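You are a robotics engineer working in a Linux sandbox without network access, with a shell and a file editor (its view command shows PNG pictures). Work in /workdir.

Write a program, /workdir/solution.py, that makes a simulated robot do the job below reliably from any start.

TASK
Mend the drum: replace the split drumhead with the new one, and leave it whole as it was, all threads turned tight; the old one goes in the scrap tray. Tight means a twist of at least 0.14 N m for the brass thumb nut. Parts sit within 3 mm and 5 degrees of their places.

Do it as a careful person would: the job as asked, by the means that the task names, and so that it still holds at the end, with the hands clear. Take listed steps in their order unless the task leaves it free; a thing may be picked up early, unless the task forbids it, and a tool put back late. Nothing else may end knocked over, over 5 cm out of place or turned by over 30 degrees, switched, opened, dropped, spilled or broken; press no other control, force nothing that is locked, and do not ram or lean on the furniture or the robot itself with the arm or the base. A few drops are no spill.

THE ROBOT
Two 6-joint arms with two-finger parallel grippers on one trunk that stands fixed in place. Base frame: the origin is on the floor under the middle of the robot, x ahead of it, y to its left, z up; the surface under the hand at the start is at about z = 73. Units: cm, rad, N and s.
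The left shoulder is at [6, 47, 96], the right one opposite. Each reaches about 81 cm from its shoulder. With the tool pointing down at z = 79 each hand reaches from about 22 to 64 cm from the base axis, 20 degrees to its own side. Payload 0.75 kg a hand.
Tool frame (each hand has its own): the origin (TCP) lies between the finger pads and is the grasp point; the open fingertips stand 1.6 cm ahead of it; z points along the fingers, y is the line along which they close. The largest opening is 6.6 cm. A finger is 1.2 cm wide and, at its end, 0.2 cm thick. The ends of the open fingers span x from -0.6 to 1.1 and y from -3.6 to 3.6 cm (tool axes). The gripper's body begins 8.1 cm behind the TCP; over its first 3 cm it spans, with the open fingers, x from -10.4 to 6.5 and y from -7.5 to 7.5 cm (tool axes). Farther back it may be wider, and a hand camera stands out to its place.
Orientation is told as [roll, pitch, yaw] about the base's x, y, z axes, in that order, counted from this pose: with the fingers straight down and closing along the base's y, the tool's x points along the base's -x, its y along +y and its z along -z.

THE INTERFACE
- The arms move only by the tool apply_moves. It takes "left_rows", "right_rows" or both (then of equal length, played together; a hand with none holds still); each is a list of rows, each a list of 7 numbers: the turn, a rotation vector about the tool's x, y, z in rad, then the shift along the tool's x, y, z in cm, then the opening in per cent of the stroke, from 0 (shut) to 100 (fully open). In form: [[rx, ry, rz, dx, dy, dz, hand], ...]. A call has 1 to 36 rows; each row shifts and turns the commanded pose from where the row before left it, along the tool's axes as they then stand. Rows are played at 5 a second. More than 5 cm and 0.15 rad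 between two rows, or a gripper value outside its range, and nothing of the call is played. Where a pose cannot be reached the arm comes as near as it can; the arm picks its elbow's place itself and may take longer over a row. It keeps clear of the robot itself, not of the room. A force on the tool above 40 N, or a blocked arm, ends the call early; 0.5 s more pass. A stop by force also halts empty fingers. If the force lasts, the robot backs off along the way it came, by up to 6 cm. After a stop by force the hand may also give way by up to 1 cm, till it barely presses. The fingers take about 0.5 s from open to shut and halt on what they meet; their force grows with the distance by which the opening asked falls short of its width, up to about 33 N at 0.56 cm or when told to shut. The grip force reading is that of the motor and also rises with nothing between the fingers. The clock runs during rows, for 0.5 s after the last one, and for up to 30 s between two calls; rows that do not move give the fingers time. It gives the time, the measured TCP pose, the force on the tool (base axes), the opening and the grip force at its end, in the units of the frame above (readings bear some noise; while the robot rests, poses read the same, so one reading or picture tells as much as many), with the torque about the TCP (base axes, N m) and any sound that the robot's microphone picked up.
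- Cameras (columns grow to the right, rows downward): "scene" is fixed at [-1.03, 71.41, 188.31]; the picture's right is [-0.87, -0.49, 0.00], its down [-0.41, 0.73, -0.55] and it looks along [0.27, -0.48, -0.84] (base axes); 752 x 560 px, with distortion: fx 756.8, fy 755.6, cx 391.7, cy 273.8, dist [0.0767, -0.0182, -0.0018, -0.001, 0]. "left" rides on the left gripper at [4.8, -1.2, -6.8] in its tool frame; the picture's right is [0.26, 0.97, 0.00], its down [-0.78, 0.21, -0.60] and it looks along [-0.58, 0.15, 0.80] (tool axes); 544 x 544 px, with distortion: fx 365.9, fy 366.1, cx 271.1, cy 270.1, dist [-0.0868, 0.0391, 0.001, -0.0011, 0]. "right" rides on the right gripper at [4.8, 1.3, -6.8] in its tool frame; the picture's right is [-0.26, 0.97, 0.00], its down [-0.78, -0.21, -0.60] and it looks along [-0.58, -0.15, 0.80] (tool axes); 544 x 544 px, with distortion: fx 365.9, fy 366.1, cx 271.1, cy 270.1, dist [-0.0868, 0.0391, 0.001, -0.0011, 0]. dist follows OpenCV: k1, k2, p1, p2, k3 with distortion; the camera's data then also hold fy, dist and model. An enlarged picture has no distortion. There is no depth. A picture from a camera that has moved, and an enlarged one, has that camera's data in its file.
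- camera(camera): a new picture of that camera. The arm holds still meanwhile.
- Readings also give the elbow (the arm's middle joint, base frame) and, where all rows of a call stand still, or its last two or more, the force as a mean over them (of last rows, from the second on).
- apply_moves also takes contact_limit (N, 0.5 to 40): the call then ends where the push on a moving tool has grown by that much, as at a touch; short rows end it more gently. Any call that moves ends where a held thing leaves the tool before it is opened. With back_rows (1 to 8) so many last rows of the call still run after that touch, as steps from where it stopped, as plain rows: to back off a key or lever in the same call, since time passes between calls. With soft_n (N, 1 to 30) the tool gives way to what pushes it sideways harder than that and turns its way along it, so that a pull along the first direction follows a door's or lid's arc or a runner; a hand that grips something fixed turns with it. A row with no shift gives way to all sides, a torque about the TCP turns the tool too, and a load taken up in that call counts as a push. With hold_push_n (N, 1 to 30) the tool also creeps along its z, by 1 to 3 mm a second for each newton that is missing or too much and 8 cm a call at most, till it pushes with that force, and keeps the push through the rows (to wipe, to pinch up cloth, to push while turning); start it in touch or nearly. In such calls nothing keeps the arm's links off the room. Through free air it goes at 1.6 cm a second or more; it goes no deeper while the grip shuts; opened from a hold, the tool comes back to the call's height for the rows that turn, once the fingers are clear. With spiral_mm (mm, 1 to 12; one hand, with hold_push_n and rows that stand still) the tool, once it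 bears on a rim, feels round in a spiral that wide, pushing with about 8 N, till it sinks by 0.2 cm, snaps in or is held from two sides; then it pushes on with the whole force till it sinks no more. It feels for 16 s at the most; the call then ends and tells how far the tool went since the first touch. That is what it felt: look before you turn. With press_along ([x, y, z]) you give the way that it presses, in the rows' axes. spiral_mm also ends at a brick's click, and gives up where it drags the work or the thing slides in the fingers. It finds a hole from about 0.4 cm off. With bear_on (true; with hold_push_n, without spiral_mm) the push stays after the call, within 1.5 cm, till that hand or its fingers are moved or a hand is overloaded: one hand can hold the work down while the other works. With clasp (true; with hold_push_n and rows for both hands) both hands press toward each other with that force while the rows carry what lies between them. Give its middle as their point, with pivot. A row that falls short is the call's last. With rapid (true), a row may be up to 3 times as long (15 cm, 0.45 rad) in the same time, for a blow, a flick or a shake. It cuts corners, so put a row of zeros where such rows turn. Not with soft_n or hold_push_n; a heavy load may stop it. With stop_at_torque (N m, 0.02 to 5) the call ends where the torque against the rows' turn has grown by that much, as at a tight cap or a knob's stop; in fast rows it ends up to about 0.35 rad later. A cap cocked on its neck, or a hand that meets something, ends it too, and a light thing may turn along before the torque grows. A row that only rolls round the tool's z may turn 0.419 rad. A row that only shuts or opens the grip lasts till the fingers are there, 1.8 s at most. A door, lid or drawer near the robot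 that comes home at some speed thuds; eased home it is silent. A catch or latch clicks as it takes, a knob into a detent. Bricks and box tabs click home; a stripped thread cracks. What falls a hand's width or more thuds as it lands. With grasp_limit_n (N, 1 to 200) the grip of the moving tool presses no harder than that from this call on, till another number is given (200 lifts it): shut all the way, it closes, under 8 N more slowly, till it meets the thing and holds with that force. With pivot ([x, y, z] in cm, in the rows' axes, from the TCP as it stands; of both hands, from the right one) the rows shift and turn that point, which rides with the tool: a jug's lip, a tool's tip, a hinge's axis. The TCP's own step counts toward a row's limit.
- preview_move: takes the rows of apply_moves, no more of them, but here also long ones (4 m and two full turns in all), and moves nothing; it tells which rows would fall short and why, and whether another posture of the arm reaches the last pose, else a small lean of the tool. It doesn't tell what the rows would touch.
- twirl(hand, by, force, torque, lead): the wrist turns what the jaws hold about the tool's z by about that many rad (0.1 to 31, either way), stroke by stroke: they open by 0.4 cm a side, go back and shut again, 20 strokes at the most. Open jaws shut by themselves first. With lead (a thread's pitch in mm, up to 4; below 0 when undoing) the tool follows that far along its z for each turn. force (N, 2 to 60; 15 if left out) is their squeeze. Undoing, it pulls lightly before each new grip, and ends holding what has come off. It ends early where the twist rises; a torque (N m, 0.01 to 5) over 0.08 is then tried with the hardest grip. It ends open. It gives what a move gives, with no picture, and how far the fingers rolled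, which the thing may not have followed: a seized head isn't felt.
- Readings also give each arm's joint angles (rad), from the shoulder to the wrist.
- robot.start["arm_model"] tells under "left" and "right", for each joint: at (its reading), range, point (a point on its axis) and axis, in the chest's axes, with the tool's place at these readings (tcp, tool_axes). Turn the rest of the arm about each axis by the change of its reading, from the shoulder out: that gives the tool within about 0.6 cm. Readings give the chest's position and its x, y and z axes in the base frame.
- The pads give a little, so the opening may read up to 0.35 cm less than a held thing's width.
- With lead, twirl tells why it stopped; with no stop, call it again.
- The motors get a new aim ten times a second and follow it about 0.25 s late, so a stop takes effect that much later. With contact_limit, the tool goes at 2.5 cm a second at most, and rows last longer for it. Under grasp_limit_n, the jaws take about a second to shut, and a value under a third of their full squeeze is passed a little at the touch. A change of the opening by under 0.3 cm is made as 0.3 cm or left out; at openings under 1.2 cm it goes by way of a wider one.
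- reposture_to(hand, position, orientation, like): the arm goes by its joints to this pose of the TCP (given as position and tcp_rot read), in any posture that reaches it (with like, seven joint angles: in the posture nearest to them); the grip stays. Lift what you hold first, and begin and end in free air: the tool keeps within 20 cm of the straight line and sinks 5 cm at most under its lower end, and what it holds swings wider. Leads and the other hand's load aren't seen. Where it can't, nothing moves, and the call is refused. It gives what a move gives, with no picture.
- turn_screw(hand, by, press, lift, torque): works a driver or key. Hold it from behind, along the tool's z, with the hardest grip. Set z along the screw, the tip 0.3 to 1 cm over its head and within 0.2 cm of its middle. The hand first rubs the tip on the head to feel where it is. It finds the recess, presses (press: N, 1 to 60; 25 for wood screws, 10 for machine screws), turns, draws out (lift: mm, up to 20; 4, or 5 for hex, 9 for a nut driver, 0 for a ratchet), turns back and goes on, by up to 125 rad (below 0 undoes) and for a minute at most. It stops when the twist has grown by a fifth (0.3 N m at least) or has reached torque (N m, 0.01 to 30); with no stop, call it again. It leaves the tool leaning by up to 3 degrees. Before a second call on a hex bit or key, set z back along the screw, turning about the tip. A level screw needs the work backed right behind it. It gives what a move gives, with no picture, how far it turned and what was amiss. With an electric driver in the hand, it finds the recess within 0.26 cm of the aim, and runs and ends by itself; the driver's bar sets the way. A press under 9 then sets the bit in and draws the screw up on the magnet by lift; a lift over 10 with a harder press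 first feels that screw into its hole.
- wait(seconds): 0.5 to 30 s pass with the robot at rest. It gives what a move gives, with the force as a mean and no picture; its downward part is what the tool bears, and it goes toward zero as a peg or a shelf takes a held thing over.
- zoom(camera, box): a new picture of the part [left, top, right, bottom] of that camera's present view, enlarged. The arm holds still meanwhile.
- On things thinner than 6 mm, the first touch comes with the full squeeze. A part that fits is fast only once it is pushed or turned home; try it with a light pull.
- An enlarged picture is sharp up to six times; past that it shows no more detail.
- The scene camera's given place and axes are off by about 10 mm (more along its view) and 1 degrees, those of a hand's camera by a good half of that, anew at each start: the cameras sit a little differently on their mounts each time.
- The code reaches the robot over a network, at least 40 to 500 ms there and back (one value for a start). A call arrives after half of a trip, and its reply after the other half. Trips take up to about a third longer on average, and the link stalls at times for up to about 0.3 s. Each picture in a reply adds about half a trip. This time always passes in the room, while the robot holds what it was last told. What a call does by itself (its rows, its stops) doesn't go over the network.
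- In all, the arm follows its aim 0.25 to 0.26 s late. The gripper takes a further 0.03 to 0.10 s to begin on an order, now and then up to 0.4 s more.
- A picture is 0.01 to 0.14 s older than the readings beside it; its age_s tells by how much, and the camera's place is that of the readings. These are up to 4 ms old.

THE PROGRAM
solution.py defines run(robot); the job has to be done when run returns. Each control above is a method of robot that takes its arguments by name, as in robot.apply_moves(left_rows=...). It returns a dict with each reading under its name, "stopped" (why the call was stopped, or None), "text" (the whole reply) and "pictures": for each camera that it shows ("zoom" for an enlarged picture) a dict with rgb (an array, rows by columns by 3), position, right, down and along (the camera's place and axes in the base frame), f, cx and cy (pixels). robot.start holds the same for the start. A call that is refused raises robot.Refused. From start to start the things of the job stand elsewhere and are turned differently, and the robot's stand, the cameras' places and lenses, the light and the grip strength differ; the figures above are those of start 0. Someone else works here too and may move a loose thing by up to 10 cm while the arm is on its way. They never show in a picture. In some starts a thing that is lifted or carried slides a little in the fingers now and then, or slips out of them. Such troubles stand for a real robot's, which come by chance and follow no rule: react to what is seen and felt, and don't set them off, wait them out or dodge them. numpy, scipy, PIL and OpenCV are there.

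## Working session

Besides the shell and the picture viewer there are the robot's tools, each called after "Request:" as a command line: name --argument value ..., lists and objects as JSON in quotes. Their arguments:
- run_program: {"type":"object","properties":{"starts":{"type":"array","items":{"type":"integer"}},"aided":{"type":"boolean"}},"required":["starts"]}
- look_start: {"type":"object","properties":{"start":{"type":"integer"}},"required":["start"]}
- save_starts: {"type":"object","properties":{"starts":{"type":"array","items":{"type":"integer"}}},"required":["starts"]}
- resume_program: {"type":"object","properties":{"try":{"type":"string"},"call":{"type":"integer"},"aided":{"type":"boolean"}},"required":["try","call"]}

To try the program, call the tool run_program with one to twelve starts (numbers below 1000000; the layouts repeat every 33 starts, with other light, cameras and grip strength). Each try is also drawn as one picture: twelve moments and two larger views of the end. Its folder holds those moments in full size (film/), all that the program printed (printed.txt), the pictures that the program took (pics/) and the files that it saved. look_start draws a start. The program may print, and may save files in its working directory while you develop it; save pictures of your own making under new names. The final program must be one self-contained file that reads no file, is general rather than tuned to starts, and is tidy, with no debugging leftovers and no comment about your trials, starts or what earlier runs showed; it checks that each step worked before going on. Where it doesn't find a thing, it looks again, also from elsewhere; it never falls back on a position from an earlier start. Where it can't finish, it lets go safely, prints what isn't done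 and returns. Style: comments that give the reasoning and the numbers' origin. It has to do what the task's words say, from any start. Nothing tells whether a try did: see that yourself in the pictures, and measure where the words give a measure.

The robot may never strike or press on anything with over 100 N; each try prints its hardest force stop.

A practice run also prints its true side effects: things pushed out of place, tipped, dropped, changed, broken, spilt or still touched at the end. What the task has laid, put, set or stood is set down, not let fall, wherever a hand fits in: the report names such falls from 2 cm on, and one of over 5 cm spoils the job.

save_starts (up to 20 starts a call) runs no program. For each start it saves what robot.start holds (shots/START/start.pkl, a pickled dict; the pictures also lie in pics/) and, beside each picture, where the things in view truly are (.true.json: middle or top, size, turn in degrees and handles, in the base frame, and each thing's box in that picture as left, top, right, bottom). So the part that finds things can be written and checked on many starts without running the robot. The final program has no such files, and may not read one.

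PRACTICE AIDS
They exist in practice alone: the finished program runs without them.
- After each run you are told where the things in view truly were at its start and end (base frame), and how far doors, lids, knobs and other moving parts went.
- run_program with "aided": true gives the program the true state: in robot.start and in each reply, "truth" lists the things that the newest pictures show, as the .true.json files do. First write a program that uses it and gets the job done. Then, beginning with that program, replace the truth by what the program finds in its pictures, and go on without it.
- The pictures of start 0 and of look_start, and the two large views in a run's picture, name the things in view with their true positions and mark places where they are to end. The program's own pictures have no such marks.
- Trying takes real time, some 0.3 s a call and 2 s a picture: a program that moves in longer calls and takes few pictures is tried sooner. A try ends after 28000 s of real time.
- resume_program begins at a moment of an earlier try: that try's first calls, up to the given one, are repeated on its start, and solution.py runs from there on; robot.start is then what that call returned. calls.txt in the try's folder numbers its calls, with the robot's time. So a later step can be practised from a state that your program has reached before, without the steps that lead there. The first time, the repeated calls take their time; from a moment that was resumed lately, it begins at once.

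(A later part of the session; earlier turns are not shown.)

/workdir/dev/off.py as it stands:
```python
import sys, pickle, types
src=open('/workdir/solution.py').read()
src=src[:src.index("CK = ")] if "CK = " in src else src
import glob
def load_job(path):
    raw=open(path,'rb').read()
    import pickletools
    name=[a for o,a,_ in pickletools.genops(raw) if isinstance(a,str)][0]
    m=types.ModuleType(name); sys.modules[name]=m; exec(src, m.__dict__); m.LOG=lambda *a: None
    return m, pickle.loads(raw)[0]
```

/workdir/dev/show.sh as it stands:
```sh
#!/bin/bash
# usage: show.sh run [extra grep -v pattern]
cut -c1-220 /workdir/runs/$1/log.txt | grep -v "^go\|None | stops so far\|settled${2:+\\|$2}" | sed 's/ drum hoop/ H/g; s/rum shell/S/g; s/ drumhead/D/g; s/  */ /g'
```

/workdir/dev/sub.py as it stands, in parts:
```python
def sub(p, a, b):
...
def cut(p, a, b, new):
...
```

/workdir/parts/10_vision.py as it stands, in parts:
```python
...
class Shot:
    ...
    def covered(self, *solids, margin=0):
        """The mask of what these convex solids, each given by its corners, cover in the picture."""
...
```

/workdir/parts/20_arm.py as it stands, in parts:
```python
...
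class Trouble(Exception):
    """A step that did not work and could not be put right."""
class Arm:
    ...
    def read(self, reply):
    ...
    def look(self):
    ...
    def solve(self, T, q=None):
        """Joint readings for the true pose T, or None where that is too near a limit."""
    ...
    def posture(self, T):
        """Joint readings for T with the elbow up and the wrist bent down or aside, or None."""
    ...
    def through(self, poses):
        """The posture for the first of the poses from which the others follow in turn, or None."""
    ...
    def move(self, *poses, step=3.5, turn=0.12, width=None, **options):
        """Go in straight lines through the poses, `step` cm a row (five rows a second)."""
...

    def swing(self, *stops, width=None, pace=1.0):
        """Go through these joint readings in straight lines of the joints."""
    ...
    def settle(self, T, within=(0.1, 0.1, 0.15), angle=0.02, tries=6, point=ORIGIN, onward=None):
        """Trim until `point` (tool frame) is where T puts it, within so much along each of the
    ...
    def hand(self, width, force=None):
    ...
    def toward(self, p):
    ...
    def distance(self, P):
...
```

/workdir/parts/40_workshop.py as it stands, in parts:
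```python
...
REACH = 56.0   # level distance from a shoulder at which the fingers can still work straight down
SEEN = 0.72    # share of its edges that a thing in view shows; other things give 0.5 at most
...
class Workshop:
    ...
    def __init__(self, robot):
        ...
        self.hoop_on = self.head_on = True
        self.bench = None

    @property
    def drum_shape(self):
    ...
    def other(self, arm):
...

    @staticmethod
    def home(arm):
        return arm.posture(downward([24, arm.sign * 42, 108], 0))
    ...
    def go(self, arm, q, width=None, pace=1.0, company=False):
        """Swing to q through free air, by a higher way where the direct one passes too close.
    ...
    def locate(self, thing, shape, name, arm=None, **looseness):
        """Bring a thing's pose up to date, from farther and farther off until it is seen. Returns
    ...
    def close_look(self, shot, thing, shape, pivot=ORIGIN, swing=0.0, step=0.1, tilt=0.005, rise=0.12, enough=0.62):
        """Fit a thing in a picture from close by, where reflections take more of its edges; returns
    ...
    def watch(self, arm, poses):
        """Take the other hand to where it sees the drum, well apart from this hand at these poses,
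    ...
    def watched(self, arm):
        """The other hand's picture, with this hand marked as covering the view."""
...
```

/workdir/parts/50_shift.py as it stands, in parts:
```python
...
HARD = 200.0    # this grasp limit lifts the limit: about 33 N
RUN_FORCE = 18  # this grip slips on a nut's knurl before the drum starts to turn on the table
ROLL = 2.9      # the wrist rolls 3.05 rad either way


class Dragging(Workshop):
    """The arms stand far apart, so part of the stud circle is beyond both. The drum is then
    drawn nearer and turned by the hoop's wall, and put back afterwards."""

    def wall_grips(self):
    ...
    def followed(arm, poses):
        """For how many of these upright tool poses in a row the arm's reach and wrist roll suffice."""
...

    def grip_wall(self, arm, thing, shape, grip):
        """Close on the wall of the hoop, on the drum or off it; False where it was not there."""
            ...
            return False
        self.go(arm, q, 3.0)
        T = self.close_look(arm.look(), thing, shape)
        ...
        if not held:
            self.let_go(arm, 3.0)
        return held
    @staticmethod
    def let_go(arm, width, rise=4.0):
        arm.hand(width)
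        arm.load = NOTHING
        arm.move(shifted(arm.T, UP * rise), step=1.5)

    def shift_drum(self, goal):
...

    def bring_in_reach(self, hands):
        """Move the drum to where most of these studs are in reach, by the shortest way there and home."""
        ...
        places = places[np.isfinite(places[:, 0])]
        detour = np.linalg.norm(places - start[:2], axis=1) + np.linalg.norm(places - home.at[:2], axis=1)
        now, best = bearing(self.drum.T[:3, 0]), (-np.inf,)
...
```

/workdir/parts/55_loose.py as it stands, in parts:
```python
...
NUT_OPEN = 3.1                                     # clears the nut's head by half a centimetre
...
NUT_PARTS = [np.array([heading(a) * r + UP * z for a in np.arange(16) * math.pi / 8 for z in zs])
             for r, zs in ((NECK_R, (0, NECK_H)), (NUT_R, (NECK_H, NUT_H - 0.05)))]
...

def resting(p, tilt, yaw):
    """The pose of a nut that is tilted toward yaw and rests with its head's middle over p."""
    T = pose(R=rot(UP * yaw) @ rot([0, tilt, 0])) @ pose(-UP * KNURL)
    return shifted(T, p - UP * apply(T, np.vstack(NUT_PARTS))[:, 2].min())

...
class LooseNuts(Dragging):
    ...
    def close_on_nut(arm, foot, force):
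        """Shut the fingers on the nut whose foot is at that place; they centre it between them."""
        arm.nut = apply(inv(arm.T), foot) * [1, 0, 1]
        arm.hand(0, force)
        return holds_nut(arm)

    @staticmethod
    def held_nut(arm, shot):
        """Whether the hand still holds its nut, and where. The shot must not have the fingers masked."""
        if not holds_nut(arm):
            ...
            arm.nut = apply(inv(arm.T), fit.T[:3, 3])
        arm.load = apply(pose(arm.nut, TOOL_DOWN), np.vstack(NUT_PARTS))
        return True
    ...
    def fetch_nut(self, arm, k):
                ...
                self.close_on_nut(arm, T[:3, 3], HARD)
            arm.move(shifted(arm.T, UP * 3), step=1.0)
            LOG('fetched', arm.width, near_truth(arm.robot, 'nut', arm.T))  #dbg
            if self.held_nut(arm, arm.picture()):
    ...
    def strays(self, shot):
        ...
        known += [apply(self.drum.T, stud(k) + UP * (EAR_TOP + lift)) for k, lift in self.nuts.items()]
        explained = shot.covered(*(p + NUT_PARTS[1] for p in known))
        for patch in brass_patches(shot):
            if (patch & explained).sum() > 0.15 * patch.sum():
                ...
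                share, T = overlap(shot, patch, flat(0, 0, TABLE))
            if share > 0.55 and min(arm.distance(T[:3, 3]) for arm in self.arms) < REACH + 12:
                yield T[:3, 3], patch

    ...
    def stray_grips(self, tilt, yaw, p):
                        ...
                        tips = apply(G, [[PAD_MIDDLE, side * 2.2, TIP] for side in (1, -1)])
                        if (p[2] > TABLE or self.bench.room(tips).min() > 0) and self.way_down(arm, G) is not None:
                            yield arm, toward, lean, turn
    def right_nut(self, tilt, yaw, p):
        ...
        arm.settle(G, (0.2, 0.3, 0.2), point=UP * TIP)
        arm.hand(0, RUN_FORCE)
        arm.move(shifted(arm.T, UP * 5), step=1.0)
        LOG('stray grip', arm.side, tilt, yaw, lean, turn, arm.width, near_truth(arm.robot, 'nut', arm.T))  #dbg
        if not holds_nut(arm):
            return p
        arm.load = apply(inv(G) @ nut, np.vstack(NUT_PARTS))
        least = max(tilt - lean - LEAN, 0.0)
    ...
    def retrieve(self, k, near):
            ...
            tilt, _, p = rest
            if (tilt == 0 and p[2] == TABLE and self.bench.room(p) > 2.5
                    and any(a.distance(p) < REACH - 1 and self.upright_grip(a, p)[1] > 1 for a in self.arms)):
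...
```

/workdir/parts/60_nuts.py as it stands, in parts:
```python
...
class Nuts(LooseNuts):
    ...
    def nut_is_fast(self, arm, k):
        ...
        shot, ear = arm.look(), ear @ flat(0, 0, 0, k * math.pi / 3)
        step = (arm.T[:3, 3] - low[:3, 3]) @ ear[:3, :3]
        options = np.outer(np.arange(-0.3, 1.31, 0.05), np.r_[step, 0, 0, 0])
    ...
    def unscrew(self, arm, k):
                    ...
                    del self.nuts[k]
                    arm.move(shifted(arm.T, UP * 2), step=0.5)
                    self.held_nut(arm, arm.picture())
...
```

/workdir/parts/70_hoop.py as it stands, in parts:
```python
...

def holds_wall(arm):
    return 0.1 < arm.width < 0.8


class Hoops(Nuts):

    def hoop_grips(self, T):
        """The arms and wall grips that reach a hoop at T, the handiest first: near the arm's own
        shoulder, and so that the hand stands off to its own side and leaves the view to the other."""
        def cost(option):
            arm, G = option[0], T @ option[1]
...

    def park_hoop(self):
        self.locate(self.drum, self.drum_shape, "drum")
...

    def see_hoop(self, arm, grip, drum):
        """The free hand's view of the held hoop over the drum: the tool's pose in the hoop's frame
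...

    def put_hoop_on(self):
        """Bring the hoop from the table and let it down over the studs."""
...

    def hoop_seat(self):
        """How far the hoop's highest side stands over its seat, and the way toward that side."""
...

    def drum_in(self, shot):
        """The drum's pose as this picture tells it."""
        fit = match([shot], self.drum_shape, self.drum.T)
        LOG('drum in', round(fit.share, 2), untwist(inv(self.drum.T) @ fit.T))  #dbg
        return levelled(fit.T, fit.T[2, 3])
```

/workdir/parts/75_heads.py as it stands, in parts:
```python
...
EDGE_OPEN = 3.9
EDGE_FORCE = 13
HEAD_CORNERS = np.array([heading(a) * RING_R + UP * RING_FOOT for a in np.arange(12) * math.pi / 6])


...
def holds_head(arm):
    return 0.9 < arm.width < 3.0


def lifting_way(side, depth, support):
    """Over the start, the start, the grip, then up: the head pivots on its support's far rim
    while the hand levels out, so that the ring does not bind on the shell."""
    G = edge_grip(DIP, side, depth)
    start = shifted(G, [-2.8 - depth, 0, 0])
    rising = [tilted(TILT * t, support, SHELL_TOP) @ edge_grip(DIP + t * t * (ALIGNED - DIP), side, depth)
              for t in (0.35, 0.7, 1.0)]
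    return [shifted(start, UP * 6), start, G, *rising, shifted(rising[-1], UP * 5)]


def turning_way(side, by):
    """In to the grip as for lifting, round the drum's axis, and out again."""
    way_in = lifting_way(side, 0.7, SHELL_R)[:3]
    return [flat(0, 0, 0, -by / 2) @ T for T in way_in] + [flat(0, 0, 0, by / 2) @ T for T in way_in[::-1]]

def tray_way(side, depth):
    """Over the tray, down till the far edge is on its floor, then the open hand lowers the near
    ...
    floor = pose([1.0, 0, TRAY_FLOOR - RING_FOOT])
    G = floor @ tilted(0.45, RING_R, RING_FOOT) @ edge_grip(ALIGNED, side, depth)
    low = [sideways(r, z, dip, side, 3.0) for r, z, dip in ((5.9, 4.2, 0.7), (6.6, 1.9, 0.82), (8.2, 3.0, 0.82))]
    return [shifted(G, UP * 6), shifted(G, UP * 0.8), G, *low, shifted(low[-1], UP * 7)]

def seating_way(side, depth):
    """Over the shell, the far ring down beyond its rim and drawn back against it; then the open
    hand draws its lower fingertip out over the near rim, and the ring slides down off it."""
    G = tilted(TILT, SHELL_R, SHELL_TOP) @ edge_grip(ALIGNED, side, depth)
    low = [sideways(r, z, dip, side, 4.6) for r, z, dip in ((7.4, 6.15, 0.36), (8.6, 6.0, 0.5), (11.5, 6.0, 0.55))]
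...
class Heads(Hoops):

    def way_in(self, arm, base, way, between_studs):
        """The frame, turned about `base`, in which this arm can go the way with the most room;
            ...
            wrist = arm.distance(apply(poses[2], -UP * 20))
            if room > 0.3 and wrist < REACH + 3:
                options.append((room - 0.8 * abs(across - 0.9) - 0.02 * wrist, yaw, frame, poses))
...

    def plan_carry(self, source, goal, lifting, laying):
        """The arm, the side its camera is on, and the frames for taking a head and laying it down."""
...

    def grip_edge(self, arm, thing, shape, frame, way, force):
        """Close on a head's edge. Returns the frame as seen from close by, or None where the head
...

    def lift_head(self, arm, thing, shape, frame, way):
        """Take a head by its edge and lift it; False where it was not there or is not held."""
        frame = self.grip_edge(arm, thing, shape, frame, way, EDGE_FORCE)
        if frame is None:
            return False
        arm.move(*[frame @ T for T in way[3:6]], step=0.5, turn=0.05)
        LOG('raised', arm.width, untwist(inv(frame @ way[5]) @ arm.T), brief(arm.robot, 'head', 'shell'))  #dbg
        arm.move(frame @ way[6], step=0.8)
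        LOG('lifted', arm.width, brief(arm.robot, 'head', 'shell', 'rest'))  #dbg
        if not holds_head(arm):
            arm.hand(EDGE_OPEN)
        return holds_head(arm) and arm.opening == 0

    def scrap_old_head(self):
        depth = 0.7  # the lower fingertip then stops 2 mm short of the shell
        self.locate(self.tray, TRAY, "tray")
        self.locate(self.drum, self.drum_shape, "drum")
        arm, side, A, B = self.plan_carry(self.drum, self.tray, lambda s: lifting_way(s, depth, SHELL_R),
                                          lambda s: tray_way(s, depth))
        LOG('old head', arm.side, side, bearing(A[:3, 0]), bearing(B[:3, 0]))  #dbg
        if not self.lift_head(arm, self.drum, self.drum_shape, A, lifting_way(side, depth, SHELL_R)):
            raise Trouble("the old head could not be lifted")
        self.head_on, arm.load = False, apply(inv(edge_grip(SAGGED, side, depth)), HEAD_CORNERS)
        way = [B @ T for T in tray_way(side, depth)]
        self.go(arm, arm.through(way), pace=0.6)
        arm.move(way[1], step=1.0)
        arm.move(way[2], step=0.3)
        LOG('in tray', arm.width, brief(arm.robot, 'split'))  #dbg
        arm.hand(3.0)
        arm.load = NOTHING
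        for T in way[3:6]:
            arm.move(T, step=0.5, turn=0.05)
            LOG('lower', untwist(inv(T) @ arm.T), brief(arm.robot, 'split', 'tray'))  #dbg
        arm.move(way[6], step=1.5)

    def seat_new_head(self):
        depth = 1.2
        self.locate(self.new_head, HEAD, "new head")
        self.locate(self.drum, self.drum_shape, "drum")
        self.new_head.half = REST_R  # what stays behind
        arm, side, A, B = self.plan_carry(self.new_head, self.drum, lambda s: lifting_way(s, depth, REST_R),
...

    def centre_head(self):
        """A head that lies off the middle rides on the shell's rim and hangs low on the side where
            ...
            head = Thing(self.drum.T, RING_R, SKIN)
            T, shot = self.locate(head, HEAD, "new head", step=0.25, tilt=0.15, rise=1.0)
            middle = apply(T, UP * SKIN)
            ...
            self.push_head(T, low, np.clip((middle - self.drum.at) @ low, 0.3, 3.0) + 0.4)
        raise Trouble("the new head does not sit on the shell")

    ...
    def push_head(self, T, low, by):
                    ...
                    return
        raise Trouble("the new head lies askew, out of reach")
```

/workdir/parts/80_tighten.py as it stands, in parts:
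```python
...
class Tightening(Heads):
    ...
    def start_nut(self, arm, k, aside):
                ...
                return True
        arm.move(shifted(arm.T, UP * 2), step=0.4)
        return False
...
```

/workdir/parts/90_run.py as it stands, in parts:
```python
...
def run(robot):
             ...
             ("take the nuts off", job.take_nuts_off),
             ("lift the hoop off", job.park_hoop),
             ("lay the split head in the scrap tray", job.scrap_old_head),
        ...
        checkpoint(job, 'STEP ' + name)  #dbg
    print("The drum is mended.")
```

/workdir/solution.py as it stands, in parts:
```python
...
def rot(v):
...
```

```bash
cd /workdir && cat > /tmp/ed.py <<'EOF'
exec(open('/workdir/dev/sub.py').read())
f='20_arm.py'
sub(f, '''    def swing(self, *stops''', '''    def rise(self, by, step=1.0):
        """Go straight up, or up and toward the shoulder where that is out of reach."""
        inward = -heading(self.toward(self.T[:3, 3]))
        goals = [shifted(self.T, by * (UP + slope * inward)) for slope in (0, 0.3, 0.6, 1.0)]
        return self.move(next((T for T in goals if self.solve(T) is not None), goals[0]), step=step)

    def swing(self, *stops''')
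f='50_shift.py'
sub(f, '''    def let_go(arm, width, rise=4.0):
        arm.hand(width)
        arm.load = NOTHING
        arm.move(shifted(arm.T, UP * rise), step=1.5)''', '''    def let_go(arm, width):
        arm.hand(width)
        arm.load = NOTHING
        arm.rise(4, 1.5)''')
cut(f, '    def grip_wall(', '    @staticmethod\n    def let_go', '''    def grip_wall(self, arm, thing, shape, grip, **looseness):
        """Close on the wall of the hoop, on the drum or off it; False where it was not there."""
        q = arm.posture(shifted(thing.T @ grip, UP * 4))
        if q is None:
            return False
        self.go(arm, q, WALL_OPEN)
        T = self.close_look(arm.look(), thing, shape, **looseness)
        if T is None:
            return False
        G = downward(apply(T, grip[:3, 3]), bearing(-(T @ grip)[:3, 0]))
        arm.move(shifted(G, UP * 1.8), G, step=1.0)
        arm.settle(G, (0.3, 0.2, 0.12))
        arm.hand(0, HARD)
        LOG('wall', arm.side, arm.width, untwist(inv(G) @ arm.T))  #dbg
        if holds_wall(arm):
            return True
        self.let_go(arm, WALL_OPEN)
        return False

''')
sub(f, '''ROLL = 2.9      # the wrist rolls 3.05 rad either way
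''', '''ROLL = 2.9      # the wrist rolls 3.05 rad either way
WALL_OPEN = 3.0


def holds_wall(arm):
    return 0.1 < arm.width < 0.8
''')
sub(f, '''                self.let_go(arm, 3.0)''', '''                self.let_go(arm, WALL_OPEN)''')
cut(f, '    def bring_in_reach(', '        detour = ', '''    def drum_places(self):
        """The places nearby that the drum can be drawn to in a straight line: with room for the ears,
        the shell well on the table, and the fingers clear of the robot's stand."""
        bench, start = self.bench, self.drum.at[:2]
        places = GRID[np.linalg.norm(GRID - start, axis=-1) < 14]
        ways = start + np.linspace(0, 1, 9)[:, None, None] * (places - start)
        needs = ((bench.room(ways, [self.drum]), EAR_END + 1.5), (bench.from_edge(ways), SHELL_R + 3),
                 (ways[..., 0] - PLATFORM_EDGE, STUD_CIRCLE + 5.5))
        return places[np.all([room.min(0) > min(need, room[0, 0] - 0.5) for room, need in needs], 0)]

    def bring_in_reach(self, hands):
        """Move the drum to where most of these studs are in reach, by the shortest way there and home."""
        self.locate(self.drum, self.drum_shape, "drum")
        places, start, home = self.drum_places(), self.drum.at, self.drum_home
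''')

f='55_loose.py'
sub(f, '''def resting(p''', '''def nut_corners(T):
    return apply(T, np.vstack(NUT_PARTS))


def resting(p''')
sub(f, "apply(T, np.vstack(NUT_PARTS))[:, 2].min())", "nut_corners(T)[:, 2].min())")
sub(f, "apply(pose(arm.nut, TOOL_DOWN), np.vstack(NUT_PARTS))", "nut_corners(pose(arm.nut, TOOL_DOWN))")
sub(f, "apply(inv(G) @ nut, np.vstack(NUT_PARTS))", "nut_corners(inv(G) @ nut)")
sub(f, '''        arm.hand(0, force)
        return holds_nut(arm)
''', '''        arm.hand(0, force)
        if holds_nut(arm):
            return True
        arm.hand(NUT_OPEN)
        return False
''')
sub(f, '''they centre it between them."""''', '''they centre it between them.
        They open again where they meet something else."""''')
sub(f, '''            arm.move(shifted(arm.T, UP * 3), step=1.0)
            LOG('fetched\'''', '''            arm.rise(3)
            LOG('fetched\'''')
sub(f, '''        arm.hand(0, RUN_FORCE)
        arm.move(shifted(arm.T, UP * 5), step=1.0)
''', '''        self.close_on_nut(arm, nut[:3, 3], RUN_FORCE)
        arm.rise(5)
''')
sub(f, '''        explained = shot.covered(*(p + NUT_PARTS[1] for p in known))
''', '''        rest = NUT_PARTS[0] * [REST_R / NECK_R, REST_R / NECK_R, REST_TOP / NECK_H] + [*self.new_head.at[:2], TABLE]
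        explained = shot.covered(rest, *(p + NUT_PARTS[1] for p in known))  # the wooden rest has their colour
''')
sub(f, '''            if share > 0.55 and min(arm.distance(T[:3, 3]) for arm in self.arms) < REACH + 12:
                yield T[:3, 3], patch''', '''            p = T[:3, 3]
            if share > 0.55 and self.bench.from_clutter(p) > 0 and min(a.distance(p) for a in self.arms) < REACH + 12:
                yield p, patch''')
sub(f, "if (p[2] > TABLE or self", "if (p[2] > TABLE + 1 or self")
sub(f, "p[2] == TABLE and", "p[2] < TABLE + 1 and")
f='60_nuts.py'
sub(f, '''        step = (arm.T[:3, 3] - low''', '''        shot.hide(nut_corners(arm.T @ pose(arm.nut, TOOL_DOWN)))
        step = (arm.T[:3, 3] - low''')
sub(f, "arm.move(shifted(arm.T, UP * 2), step=0.5)", "arm.rise(2, 0.5)")
f='80_tighten.py'
sub(f, "arm.move(shifted(arm.T, UP * 2), step=0.4)", "arm.rise(2, 0.4)")

f='70_hoop.py'
sub(f, '''def holds_wall(arm):
    return 0.1 < arm.width < 0.8


class Hoops(Nuts):
''', '''class Hoops(Nuts):

    def __init__(self, robot):
        super().__init__(robot)
        self.hoop = None  # where it lies while it is neither seated on the drum nor in a hand
''')
cut(f, '    def park_hoop(', '    def see_hoop(', '''    def leave_hoop(self, arm, T):
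        """Let go of the hoop, or note that it has slipped out, at about the pose T."""
        z = TABLE + STUD_RISE / 2 if self.drum.gap(T[:3, 3]) < 0 else TABLE - RING_TOP
        self.hoop = Thing(levelled(T, z), EAR_END, z + HOOP_TOP - TABLE)
        self.bench.things.append(self.hoop)
        self.let_go(arm, WALL_OPEN)

    def take_hoop(self):
        """Lift the hoop, off the drum or the table, by a grip that reaches both. Returns the arm and
        its tool's pose in the hoop's frame."""
        for _ in range(5):
            if self.hoop_on:
                self.locate(self.drum, self.drum_shape, "drum")
                thing, shape, looseness = self.drum, self.drum_shape, {}
            else:  # one that has slipped may lie askew on the studs
                thing, shape, looseness = self.hoop, HOOP, dict(tilt=0.04, rise=0.5)
                T = self.locate(thing, shape, "hoop", tilt=0.06, rise=1.0)[0]
                thing.T = levelled(T, T[2, 3])
            on_drum = self.drum.gap(thing.at) < 0
            arm, grip = next(((arm, grip) for arm, grip in self.hoop_grips(self.drum.T)
                              if self.followed(arm, [thing.T @ grip])
                              and (not on_drum or self.hoop_place(arm, grip) is not None)), (None, None))
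            if arm is None:
                raise Trouble("there is no way for a hand to carry the hoop")
            if not self.grip_wall(arm, thing, shape, grip, **looseness):
                continue
            if not self.hoop_on:
                self.bench.things.remove(thing)
            grip, self.hoop_on, self.drum.top = inv(thing.T) @ arm.T, False, STUD_TOP
            stopped = arm.rise(2.5, 0.4) or arm.rise(3)
            LOG('lifted', arm.width, brief(arm.robot, 'hoop', 'shell'))  #dbg
            if holds_wall(arm) and not stopped:
                arm.load = apply(inv(grip), HOOP_CORNERS)
                return arm, grip
            if holds_wall(arm):
                arm.move(thing.T @ grip, step=0.4)
            self.leave_hoop(arm, thing.T)
        raise Trouble("the hoop could not be lifted")

    def lay_hoop(self, arm, grip):
        """Lay the held hoop on the table; False where it slipped out over the drum."""
        place = self.hoop_place(arm, grip)
        if place is None:
            raise Trouble("there is no room on the table for the hoop")
        G = place @ downward(grip[:3, 3], bearing(-grip[:3, 0]))
        self.go(arm, arm.posture(shifted(G, UP * 5)), pace=0.7)
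        if holds_wall(arm):
            arm.move(shifted(G, UP * 0.8), step=1.2)
            arm.move(shifted(G, -UP * 0.2), step=0.25)
        LOG('laid', arm.width, (arm.T @ inv(grip))[:3, 3], brief(arm.robot, 'hoop', 'shell'))  #dbg
        self.leave_hoop(arm, arm.T @ inv(grip))
        return self.drum.gap(self.hoop.at) > EAR_END

    def park_hoop(self):
        if not any(self.lay_hoop(*self.take_hoop()) for _ in range(3)):
            raise Trouble("the hoop could not be laid aside")

''')
cut(f, '    def put_hoop_on(', '    def hoop_seat(', '''    def set_hoop(self, arm, grip):
        """Let the held hoop down over the studs. Where that fails it is laid aside again, for a
        fresh look at the drum and a fresh grip."""
        self.watch(arm, [shifted(self.drum.T @ grip, UP * z) for z in (0, 7)])
        drum = self.drum_in(self.watched(arm))
        if drum is not None:
            self.go(arm, arm.posture(shifted(drum @ grip, UP * 6)), pace=0.7, company=True)
        for _ in range(4):
            if drum is None or not holds_wall(arm):
                break
            arm.move(shifted(drum @ grip, UP * (STUD_RISE + 1.2)), step=0.6)
            seen, drum = self.see_hoop(arm, grip, drum)
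            if seen is None or drum is None:
                break
            grip = seen
            if self.lower_hoop(arm, grip, drum) and holds_wall(arm):
                self.let_go(arm, WALL_OPEN)
                self.hoop_on, self.drum.T, self.drum.top = True, levelled(drum, TABLE), EAR_TOP + NUT_H + THREAD
                return True
            arm.rise(1.5, 0.4)
        if holds_wall(arm):
            arm.rise(3)
            self.lay_hoop(arm, grip)
        else:
            self.leave_hoop(arm, arm.T @ inv(grip))
        return False

    def put_hoop_on(self):
        for _ in range(4):
            if self.drum.gap(self.hoop.at) > 0:
                self.locate(self.drum, self.drum_shape, "drum")
            if self.set_hoop(*self.take_hoop()):
                return
        raise Trouble("the hoop does not go over the studs")

''')
sub(f, "self.go(arm, q, 3.0)", "self.go(arm, q, WALL_OPEN)")
cut(f, '    def drum_in(', None, '''    def drum_in(self, shot):
        """The drum's pose as this picture tells it, or None where it has been moved."""
        fit = match([shot], self.drum_shape, self.drum.T)
        LOG('drum in', round(fit.share, 2), untwist(inv(self.drum.T) @ fit.T))  #dbg
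        return levelled(fit.T, fit.T[2, 3]) if fit.share > SEEN - 0.1 else None
''')

f='75_heads.py'
sub(f, "return 0.9 < arm.width < 3.0", "return 0.3 < arm.width < 3.0 and arm.opening == 0")
sub(f, "EDGE_FORCE = 13\n", "EDGE_FORCE = 13\nOLD_DEPTH, NEW_DEPTH = 0.7, 1.2  # of the lower pad under the ring; 0.7 stops 2 mm short of the shell\n")
cut(f, 'def lifting_way(', 'def turning_way(', '''def lifting_way(side, depth, support):
    """Over the start, the start, the grip, then up: the head pivots on its support's far rim
    while the hand levels out, and is pushed on a little so that its far ring does not hook the rim."""
    G = edge_grip(DIP, side, depth)
    start = shifted(G, [-2.8 - depth, 0, 0])
    rising = [pose([on, 0, 0]) @ tilted(TILT * t, support, SHELL_TOP) @ edge_grip(DIP + t * t * (ALIGNED - DIP), side, depth)
              for t, on in ((0.35, 0.0), (0.7, 0.25), (1.0, 0.7))]
    return [shifted(start, UP * 6), start, G, *rising, shifted(rising[-1], [0.6, 0, 1.5]), shifted(rising[-1], [0.6, 0, 5])]


''')
sub(f, "lifting_way(side, 0.7, SHELL_R)[:3]", "lifting_way(side, OLD_DEPTH, SHELL_R)[:3]")
sub(f, "def tray_way(side, depth):", "def tray_way(side):")
sub(f, "RING_FOOT) @ edge_grip(ALIGNED, side, depth)\n    low = [sideways(r, z, dip, side, 3.0)", "RING_FOOT) @ edge_grip(ALIGNED, side, OLD_DEPTH)\n    low = [sideways(r, z, dip, side, 3.0)")
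sub(f, "def seating_way(side, depth):", "def seating_way(side):")
sub(f, "G = tilted(TILT, SHELL_R, SHELL_TOP) @ edge_grip(ALIGNED, side, depth)", "G = tilted(TILT, SHELL_R, SHELL_TOP) @ edge_grip(ALIGNED, side, NEW_DEPTH)")
sub(f, '''            if room > 0.3 and wrist''', '''            if room > least and wrist''')
sub(f, '''    def way_in(self, arm, base, way, between_studs):''', '''    def way_in(self, arm, base, way, between_studs, least=0.3):''')
cut(f, '    def plan_carry(', '    def grip_edge(', '''    def plan_carry(self, source, least=0.3):
        """How to carry the old head from the drum to the tray, or the new one from its rest to the
        drum: the arm, the side its camera is on, and the frames at both ends; or None."""
        goal, laying, depth, support = ((self.tray, tray_way, OLD_DEPTH, SHELL_R) if source is self.drum else
                                        (self.drum, seating_way, NEW_DEPTH, REST_R))
        options = [(-np.inf, 0, None)]
        for arm in self.arms:
            for side in (1, -1):
                a, A = self.way_in(arm, source.T, lifting_way(side, depth, support), GAP * (source is self.drum), least)
                if A is not None:
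                    b, B = self.way_in(arm, goal.T, laying(side), GAP * (goal is self.drum), least)
                    options.append((a + b, -len(options), (arm, side, A, B)))
        return max(options)[2]

    def make_room(self):
        """While the hoop still gives a handle on the drum: turn it, and shift it if need be, so
        that a hand has a way in between two studs for each head."""
        def roomy(T, least):
            self.drum.T = T
            return all(self.plan_carry(source, least) for source in (self.new_head, self.drum))

        self.drum.top = HOOP_TOP
        for _ in range(3):
            self.locate(self.drum, self.drum_shape, "drum")
            now, places = self.drum.T, self.drum_places()
            if roomy(now, 0.6):
                return
            shifts = [p - now[:2, 3] for p in places if not (p % 3).any()]
            moves = sorted([(0, 0, turn) for turn in (-0.5, -0.25, 0.25, 0.5)]
                           + [(*d, turn) for d in shifts for turn in (-0.35, 0, 0.35)],
                           key=lambda m: norm(m[:2]) + 8 * abs(m[2]))
            goals = (shifted(now @ flat(0, 0, 0, turn), [x, y, 0]) for x, y, turn in moves[:90] if norm((x, y, 8 * turn)) > 1.9)
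            goal = next((T for T in goals if roomy(T, 0.9)), None)
            self.drum.T = now
            LOG('make room', None if goal is None else untwist(inv(now) @ goal))  #dbg
            if goal is None:
                return
            self.shift_drum(goal)

''')
cut(f, '    def lift_head(', '    def centre_head(', '''    def lift_head(self, arm, thing, shape, frame, way):
        """Take a head by its edge and lift it; False where it was not there or is not held."""
        frame = self.grip_edge(arm, thing, shape, frame, way, EDGE_FORCE)
        if frame is None:
            return False
        way = [frame @ T for T in way]
        if holds_head(arm):
            stopped = arm.move(*way[3:7], step=0.5, turn=0.05)
            LOG('raised', arm.width, untwist(inv(way[6]) @ arm.T), brief(arm.robot, 'head', 'shell'))  #dbg
            stopped = stopped or arm.move(way[7], step=0.8)
            LOG('lifted', arm.width, brief(arm.robot, 'head', 'shell', 'rest'))  #dbg
            if holds_head(arm) and not stopped:
                return True
        if holds_head(arm):
            arm.move(*way[5:1:-1], step=0.5, turn=0.05)
        if arm.width > 0.3:
            arm.hand(EDGE_OPEN)
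        arm.move(shifted(arm.T, -3.5 * frame[:3, 0]), step=0.6)
        arm.rise(5)
        return False

    def take_old_head(self):
        """Returns the arm that holds it and its way into the tray."""
        for _ in range(4):
            self.locate(self.tray, TRAY, "tray")
            self.locate(self.drum, self.drum_shape, "drum")
            arm, side, A, B = self.plan_carry(self.drum) or [None] * 4
            if arm is None:
                raise Trouble("there is no room for a hand to take the old head to the tray")
            LOG('old head', arm.side, side, bearing(A[:3, 0]), bearing(B[:3, 0]))  #dbg
            if self.lift_head(arm, self.drum, self.drum_shape, A, lifting_way(side, OLD_DEPTH, SHELL_R)):
                self.head_on, arm.load = False, apply(inv(edge_grip(SAGGED, side, OLD_DEPTH)), HEAD_CORNERS)
                return arm, side, B
            self.centre_head()
        raise Trouble("the old head could not be lifted")

    def scrap_old_head(self):
        arm, side, frame = self.take_old_head()
        way = [frame @ T for T in tray_way(side)]
        self.go(arm, arm.through(way), pace=0.6)
        shot = arm.look(); fit = match([shot], TRAY, self.tray.T); keep(shot, 'trayc', (TRAY, fit.T)); LOG('tray from hand', round(fit.share, 2), fit.count, untwist(inv(self.tray.T) @ fit.T))  #dbg
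        if holds_head(arm):
            arm.move(way[1], step=1.0)
            arm.move(way[2], step=0.3)
            LOG('in tray', arm.width, brief(arm.robot, 'split'))  #dbg
            arm.hand(3.0)
            for T in way[3:6]:
                arm.move(T, step=0.5, turn=0.05)
            arm.move(way[6], step=1.5)
        arm.load = NOTHING
        head = Thing(levelled(self.tray.T, TABLE + TRAY_FLOOR - RING_FOOT), RING_R, 0.0)
        T = self.locate(head, HEAD, "old head", step=0.3, tilt=0.1, rise=0.5)[0]
        LOG('old head lies', lean_of(T), self.tray.gap(apply(T, UP * SKIN)), brief(arm.robot, 'split', 'tray'))  #dbg
        if lean_of(T) > 0.1 or self.tray.gap(apply(T, UP * SKIN)) > -RING_R + 1:
            self.amiss.append("the old head does not lie flat in the tray")

    def take_new_head(self):
        """Returns the arm that holds it, the side its camera is on, and its frame at the drum."""
        for _ in range(4):
            self.locate(self.new_head, HEAD, "new head")
            self.locate(self.drum, self.drum_shape, "drum")
            arm, side, A, B = self.plan_carry(self.new_head) or [None] * 4
            if arm is None:
                raise Trouble("there is no room for a hand to take the new head to the drum")
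            LOG('new head', arm.side, side, bearing(A[:3, 0]), bearing(B[:3, 0]))  #dbg
            if self.lift_head(arm, self.new_head, HEAD, A, lifting_way(side, NEW_DEPTH, REST_R)):
                self.new_head.half = REST_R  # what stays behind
                arm.load = apply(inv(edge_grip(SAGGED, side, NEW_DEPTH)), HEAD_CORNERS)
                return arm, side, B
        raise Trouble("the new head could not be lifted")

    def seat_new_head(self):
        arm, side, frame = self.take_new_head()
        grip, way = edge_grip(ALIGNED, side, NEW_DEPTH), seating_way(side)
        for _ in range(3):
            self.watch(arm, [frame @ T for T in way])
            drum = self.drum_in(self.other(arm).look())
            if drum is not None:
                break
            self.locate(self.drum, self.drum_shape, "drum", self.other(arm))
            frame = self.way_in(arm, self.drum.T, way, GAP)[1]
            if frame is None:
                raise Trouble("there is no room for the hand beside the drum")
        else:
            raise Trouble("the drum is not to be seen")
        frame = flat(*drum[:3, 3], bearing(frame[:3, 0]))
        self.go(arm, arm.through([frame @ T for T in way]), pace=0.6, company=True)
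        if holds_head(arm):
            arm.move(frame @ way[1], step=0.8)
            off = self.head_offset(arm, grip, frame)
            way = [frame @ shifted(T, -off if i < 4 else off * [0, -1, 0]) for i, T in enumerate(way)]
            arm.settle(way[1], (0.2, 0.3, 0.3), 0.01, tries=3, point=apply(inv(grip), UP * SKIN))
            arm.move(way[2], step=0.3)
            arm.move(way[3], step=0.3)
            arm.hand(3.0)
            for T in way[4:7]:
                arm.move(T, step=0.3, turn=0.04, width=4.6)
            arm.move(way[7], step=1.5)
        arm.load = NOTHING
        checkpoint(self, 'head laid')  #dbg
        self.centre_head()

    def head_offset(self, arm, grip, frame):
        """How far the free hand sees the held head from where it should be, in the frame's axes. The
        far side sags until the shell bears it, so this goes by the near edge, and sideways by the middle."""
        shot = self.watched(arm)
        fit = match([shot], HEAD, arm.T @ inv(grip), step=0.25, tilt=0.1, rise=1.0)
        keep(shot, 'whead', (HEAD, fit.T)); LOG('head seen', fit.share, fit.count, untwist(grip @ inv(arm.T) @ fit.T), brief(arm.robot, 'new', 'shell'))  #dbg
        points = [[-RING_R, 0, RING_FOOT], UP * SKIN]
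        near, middle = apply(inv(frame) @ fit.T, points) - apply(inv(frame) @ arm.T @ inv(grip), points)
        return np.array([near[0], middle[1], near[2]]) * (fit.share > 0.6)

''')
sub(f, 'self.locate(head, HEAD, "new head", step=0.25', 'self.locate(head, HEAD, "drumhead", step=0.25')
sub(f, '"the new head does not sit on the shell"', '"a drumhead does not sit on the shell"')
sub(f, '"the new head lies askew, out of reach"', '"a drumhead lies askew, out of reach"')
f='40_workshop.py'
sub(f, '''        self.bench = None
''', '''        self.bench = None
        self.amiss = []  # what has gone wrong without stopping the job
''')
f='90_run.py'
sub(f, '''             ("lift the hoop off"''', '''             ("make room for the hands", job.make_room),
             ("lift the hoop off"''')
sub(f, '''    print("The drum is mended.")''', '''    print("; ".join(["The drum is mended"] + job.amiss) + ".")''')
EOF
python3 /tmp/ed.py && python3 dev/build.py dev/none.py && python3 -m pyflakes solution.py 2>&1 | head; grep -n "NUT_GRIP\[\|NUT_CORNERS\|fetch_hoop" solution.py | head
cat > /tmp/t1.py <<'EOF'
exec(open('/workdir/dev/off.py').read())
import numpy as np, time, glob, re
for s in (1,2,4,7,8,9,10,12):
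    n=re.search(r'checkpoint (\d+) t \S+ STEP take', open(f'/workdir/runs/048_start{s}/log.txt').read()).group(1)
    m, job = load_job(f'/workdir/runs/048_start{s}/ck{int(n):04d}.pkl')
    m.LOG=lambda *a: print('   ',*a)
    job.locate=lambda *a,**k: None
    def sh(goal): job.drum.T=goal
    job.shift_drum=sh
    t=time.time(); job.make_room()
    P=[job.plan_carry(x) for x in (job.drum, job.new_head)]
    print(s, job.drum.at.round(0), round(time.time()-t,1), [p and (p[0].side,p[1],round(m.bearing(p[2][:3,0]),1),round(m.bearing(p[3][:3,0]),1)) for p in P])
EOF
python3 /tmp/t1.py
```

```text
python3.13: No module named pyflakes
    make room [ 0.   0.   0.   0.   0.  -0.5]
1 [40. -7. 73.] 3.4 [('left', -1, -1.9, 0.3), ('right', -1, 1.2, 1.5)]
    make room [ 0.    0.    0.    0.    0.   -0.25]
2 [ 42. -22.  73.] 2.3 [('left', -1, -1.2, -1.5), ('right', 1, 1.3, -1.1)]
4 [ 35. -14.  73.] 1.1 [('left', 1, -2.0, 0.4), ('right', 1, 1.2, 1.4)]
7 [ 41. -11.  73.] 1.4 [('left', 1, -1.9, 0.5), ('right', 1, 1.2, 1.3)]
8 [ 36. -18.  73.] 1.3 [('left', -1, -1.9, -1.6), ('right', 1, 1.2, 1.3)]
9 [39. -5. 73.] 1.1 [('left', -1, -2.1, -1.0), ('right', -1, 1.3, 2.0)]
10 [ 42. -20.  73.] 1.5 [('left', -1, -0.9, -1.6), ('right', 1, 1.2, 2.1)]
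12 [42. -1. 73.] 1.1 [('left', 1, -1.9, 0.4), ('right', 1, 1.3, 2.1)]
```

```bash
cd /workdir && cat > dev/lint.py <<'EOF'
import ast, builtins, sys, re
src=open('/workdir/solution.py').read(); tree=ast.parse(src)
defined=set(dir(builtins))
for n in ast.walk(tree):
    if isinstance(n,(ast.FunctionDef,ast.ClassDef)): defined.add(n.name)
    if isinstance(n,ast.Name) and isinstance(n.ctx,ast.Store): defined.add(n.id)
    if isinstance(n,ast.arg): defined.add(n.arg)
    if isinstance(n,(ast.Import,ast.ImportFrom)): defined|={(a.asname or a.name).split('.')[0] for a in n.names}
    if isinstance(n,ast.ExceptHandler) and n.name: defined.add(n.name)
used={n.id for n in ast.walk(tree) if isinstance(n,ast.Name) and isinstance(n.ctx,ast.Load)}
attrs={n.attr for n in ast.walk(tree) if isinstance(n,ast.Attribute) and isinstance(n.ctx,ast.Load)}
print('undefined', used-defined)
top={t.id for n in tree.body if isinstance(n,ast.Assign) for x in n.targets for t in ast.walk(x) if isinstance(t,ast.Name)}|{n.name for n in ast.walk(tree) if isinstance(n,(ast.FunctionDef,ast.ClassDef))}
print('unused', {t for t in top-used-attrs if not t.startswith('__')})
selfattrs={n.attr for n in ast.walk(tree) if isinstance(n,ast.Attribute) and isinstance(n.value,ast.Name) and n.value.id in('self','arm','job') and isinstance(n.ctx,ast.Load)}
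stored={n.attr for n in ast.walk(tree) if isinstance(n,ast.Attribute) and isinstance(n.ctx,ast.Store)}
print('unknown attrs', selfattrs-stored-defined)
print('long lines', [i+1 for i,l in enumerate(src.split('\n')) if len(l)>120][:40])
EOF
python3 dev/build.py && python3 dev/lint.py
cat > dev/e31.py <<'EOF'
def run(robot):
    job = restore(robot); robot = job.arms[0].robot; job.amiss = []
    job.bench.things.remove(job.parked[0]); near = job.parked.pop(0).at
    job.retrieve(0, near)
    LOG('DONE', job.parked[0].at, robot.t)
    rng = np.random.default_rng(1)
    for i in range(7):
        arm = min(job.arms, key=lambda a: a.distance(job.parked[0].at))
        if not job.fetch_nut(arm, 0): continue
        spots = job.free_spots(arm, np.array([45, -35, 73.]) + rng.uniform(-15, 15, 3), 6, 10, from_drum=4)
        for sp in spots:
            G = pose(sp + UP * 4.5, rot(UP * rng.uniform(-3, 3)) @ rot([0, 0.6, 0]) @ TOOL_DOWN)
            if job.way_down(arm, G) is not None: break
        job.go(arm, job.way_down(arm, G)); arm.move(G)
        job.let_go(arm, NUT_OPEN); arm.picture()
        LOG('DROPPED', near_truth(robot, 'nut', G), robot.t)
        job.retrieve(0, sp)
        LOG('DONE', job.parked[0].at, near_truth(robot, 'nut', job.parked[0].T), robot.t)
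EOF
python3 dev/build.py dev/e31.py runs/048_start6/ck0316.pkl
```

```text
undefined set()
unused {'run', 'pixels'}
unknown attrs set()
long lines [1212, 1973, 1975, 2056]
```

Request:
resume_program --try "048_start6" --call 316 --aided true

```text
start 6: the program crashed; ended at 642 s after 4 calls; force stops 1, the hardest at 51 N; side effects: none; picture: runs/051_start6/film.png
truly, at the start (base frame, cm): blue drum shell middle [39.8, -9.4, 76.2], turned -113.0 degrees; drum hoop middle [39.8, -9.4, 79.0], turned -113.0 degrees; new drumhead middle [45.0, -38.2, 77.5], turned -72.0 degrees; brass thumb nut middle [41.1, -19.8, 79.5], turned -113.0 degrees; brass thumb nut middle [49.4, -13.5, 79.5], turned -113.0 degrees; brass thumb nut middle [48.1, -3.2, 79.5], turned -113.0 degrees; brass thumb nut middle [38.5, 0.9, 79.5], turned -113.0 degrees; brass thumb nut middle [30.2, -5.4, 79.5], turned -113.0 degrees; brass thumb nut middle [31.5, -15.7, 79.5], turned -113.0 degrees; split drumhead middle [39.8, -9.4, 78.0], turned -113.0 degrees; drum scrap top [39.5, 26.1, 73.4], turned -81.0 degrees; scrap tray middle [39.5, 26.1, 74.4], turned -81.0 degrees
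truly, at the end (base frame, cm): blue drum shell middle [32.7, -19.7, 76.2], turned -76.0 degrees; drum hoop middle [32.7, -19.7, 78.9], turned -76.0 degrees; new drumhead middle [44.9, -38.3, 77.5], turned -72.0 degrees; brass thumb nut middle [51.8, -27.1, 74.2], turned 30.0 degrees; brass thumb nut middle [58.6, -43.7, 74.1], turned 3.0 degrees; brass thumb nut middle [35.5, -9.7, 79.5], turned -76.0 degrees; brass thumb nut middle [31.8, -41.4, 74.2], turned -86.0 degrees; brass thumb nut middle [30.1, -36.2, 74.2], turned -46.0 degrees; brass thumb nut middle [29.8, -29.7, 80.0], turned -26.0 degrees; split drumhead middle [32.7, -19.7, 78.0], turned -76.0 degrees; drum scrap top [39.5, 26.1, 73.4], turned -81.0 degrees; drum leaflet middle [71.6, -18.9, 86.3], turned -76.0 degrees; scrap tray middle [39.5, 26.1, 74.4], turned -81.0 degrees
Traceback (most recent call last):
  File "solution.py", line 2593, in run
    job.retrieve(0, near)
    ~~~~~~~~~~~~^^^^^^^^^
  File "solution.py", line 1615, in retrieve
    near = self.spot_nut(near)
  File "solution.py", line 1526, in spot_nut
    places = [] if shot is None else [p for p, _ in self.strays(shot)]
                                                    ~~~~~~~~~~~^^^^^^
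  File "solution.py", line 1505, in strays
    known = [nut.at for nut in self.parked.values()]
             ^^^^^^
AttributeError: 'NoneType' object has no attribute 'at'
```

```bash
cd /workdir && dev/show.sh 051_start6 "close\|held\|locate\|spot" | sed 's/array//g; s/\[[0-9]*\] //g' | cut -c1-170 | head -70
```

```text
!! retrieve 0 [ 58.477 -41.903 73. ]
```

```bash
cd /workdir && ls parts dev && wc -l parts/*.py && cat dev/e31.py
```

```text
dev:
arm1.py
build.py
ck.py
col.py
dbg.py
dims.py
e10.py
e11.py
e12.py
e13.py
e14.py
e15.py
e16.py
e17.py
e18.py
e19.py
e20.py
e21.py
e22.py
e23.py
e24.py
e25.py
e26.py
e27.py
e28.py
e29.py
e30.py
e31.py
exp1.py
exp2.py
exp3.py
exp4.py
exp5.py
exp6.py
exp7.py
exp8.py
exp9.py
expu.py
fing.py
fit1.pkl
fit1.py
fit2.pkl
kcal.py
kin.py
lib.py
lib0.py
lint.py
m0.png
m1.png
m2.png
mont.py
none.py
off.py
plot.py
show.sh
sub.py
summ.py
t1.py
t10.py
t11.py
t12.py
t13.py
t14.py
t15.py
t16.py
t17.py
t18.py
t19.py
t2.py
t20.py
t21.py
t3.py
t4.py
t5.py
t6.py
t7.py
t8.py
t9.py
tips.py
top.py
v.png
vis1.py

parts:
00_base.py
10_vision.py
15_models.py
17_find.py
18_bench.py
20_arm.py
30_calib.py
40_workshop.py
50_shift.py
55_loose.py
60_nuts.py
70_hoop.py
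75_heads.py
80_tighten.py
90_run.py
   132 parts/00_base.py
   235 parts/10_vision.py
   162 parts/15_models.py
   108 parts/17_find.py
    72 parts/18_bench.py
   255 parts/20_arm.py
    66 parts/30_calib.py
   218 parts/40_workshop.py
   115 parts/50_shift.py
   262 parts/55_loose.py
   162 parts/60_nuts.py
   176 parts/70_hoop.py
   340 parts/75_heads.py
   180 parts/80_tighten.py
    37 parts/90_run.py
  2520 total
def run(robot):
    job = restore(robot); robot = job.arms[0].robot; job.amiss = []
    job.bench.things.remove(job.parked[0]); near = job.parked.pop(0).at
    job.retrieve(0, near)
    LOG('DONE', job.parked[0].at, robot.t)
    rng = np.random.default_rng(1)
    for i in range(7):
        arm = min(job.arms, key=lambda a: a.distance(job.parked[0].at))
        if not job.fetch_nut(arm, 0): continue
        spots = job.free_spots(arm, np.array([45, -35, 73.]) + rng.uniform(-15, 15, 3), 6, 10, from_drum=4)
        for sp in spots:
            G = pose(sp + UP * 4.5, rot(UP * rng.uniform(-3, 3)) @ rot([0, 0.6, 0]) @ TOOL_DOWN)
            if job.way_down(arm, G) is not None: break
        job.go(arm, job.way_down(arm, G)); arm.move(G)
        job.let_go(arm, NUT_OPEN); arm.picture()
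        LOG('DROPPED', near_truth(robot, 'nut', G), robot.t)
        job.retrieve(0, sp)
        LOG('DONE', job.parked[0].at, near_truth(robot, 'nut', job.parked[0].T), robot.t)
```

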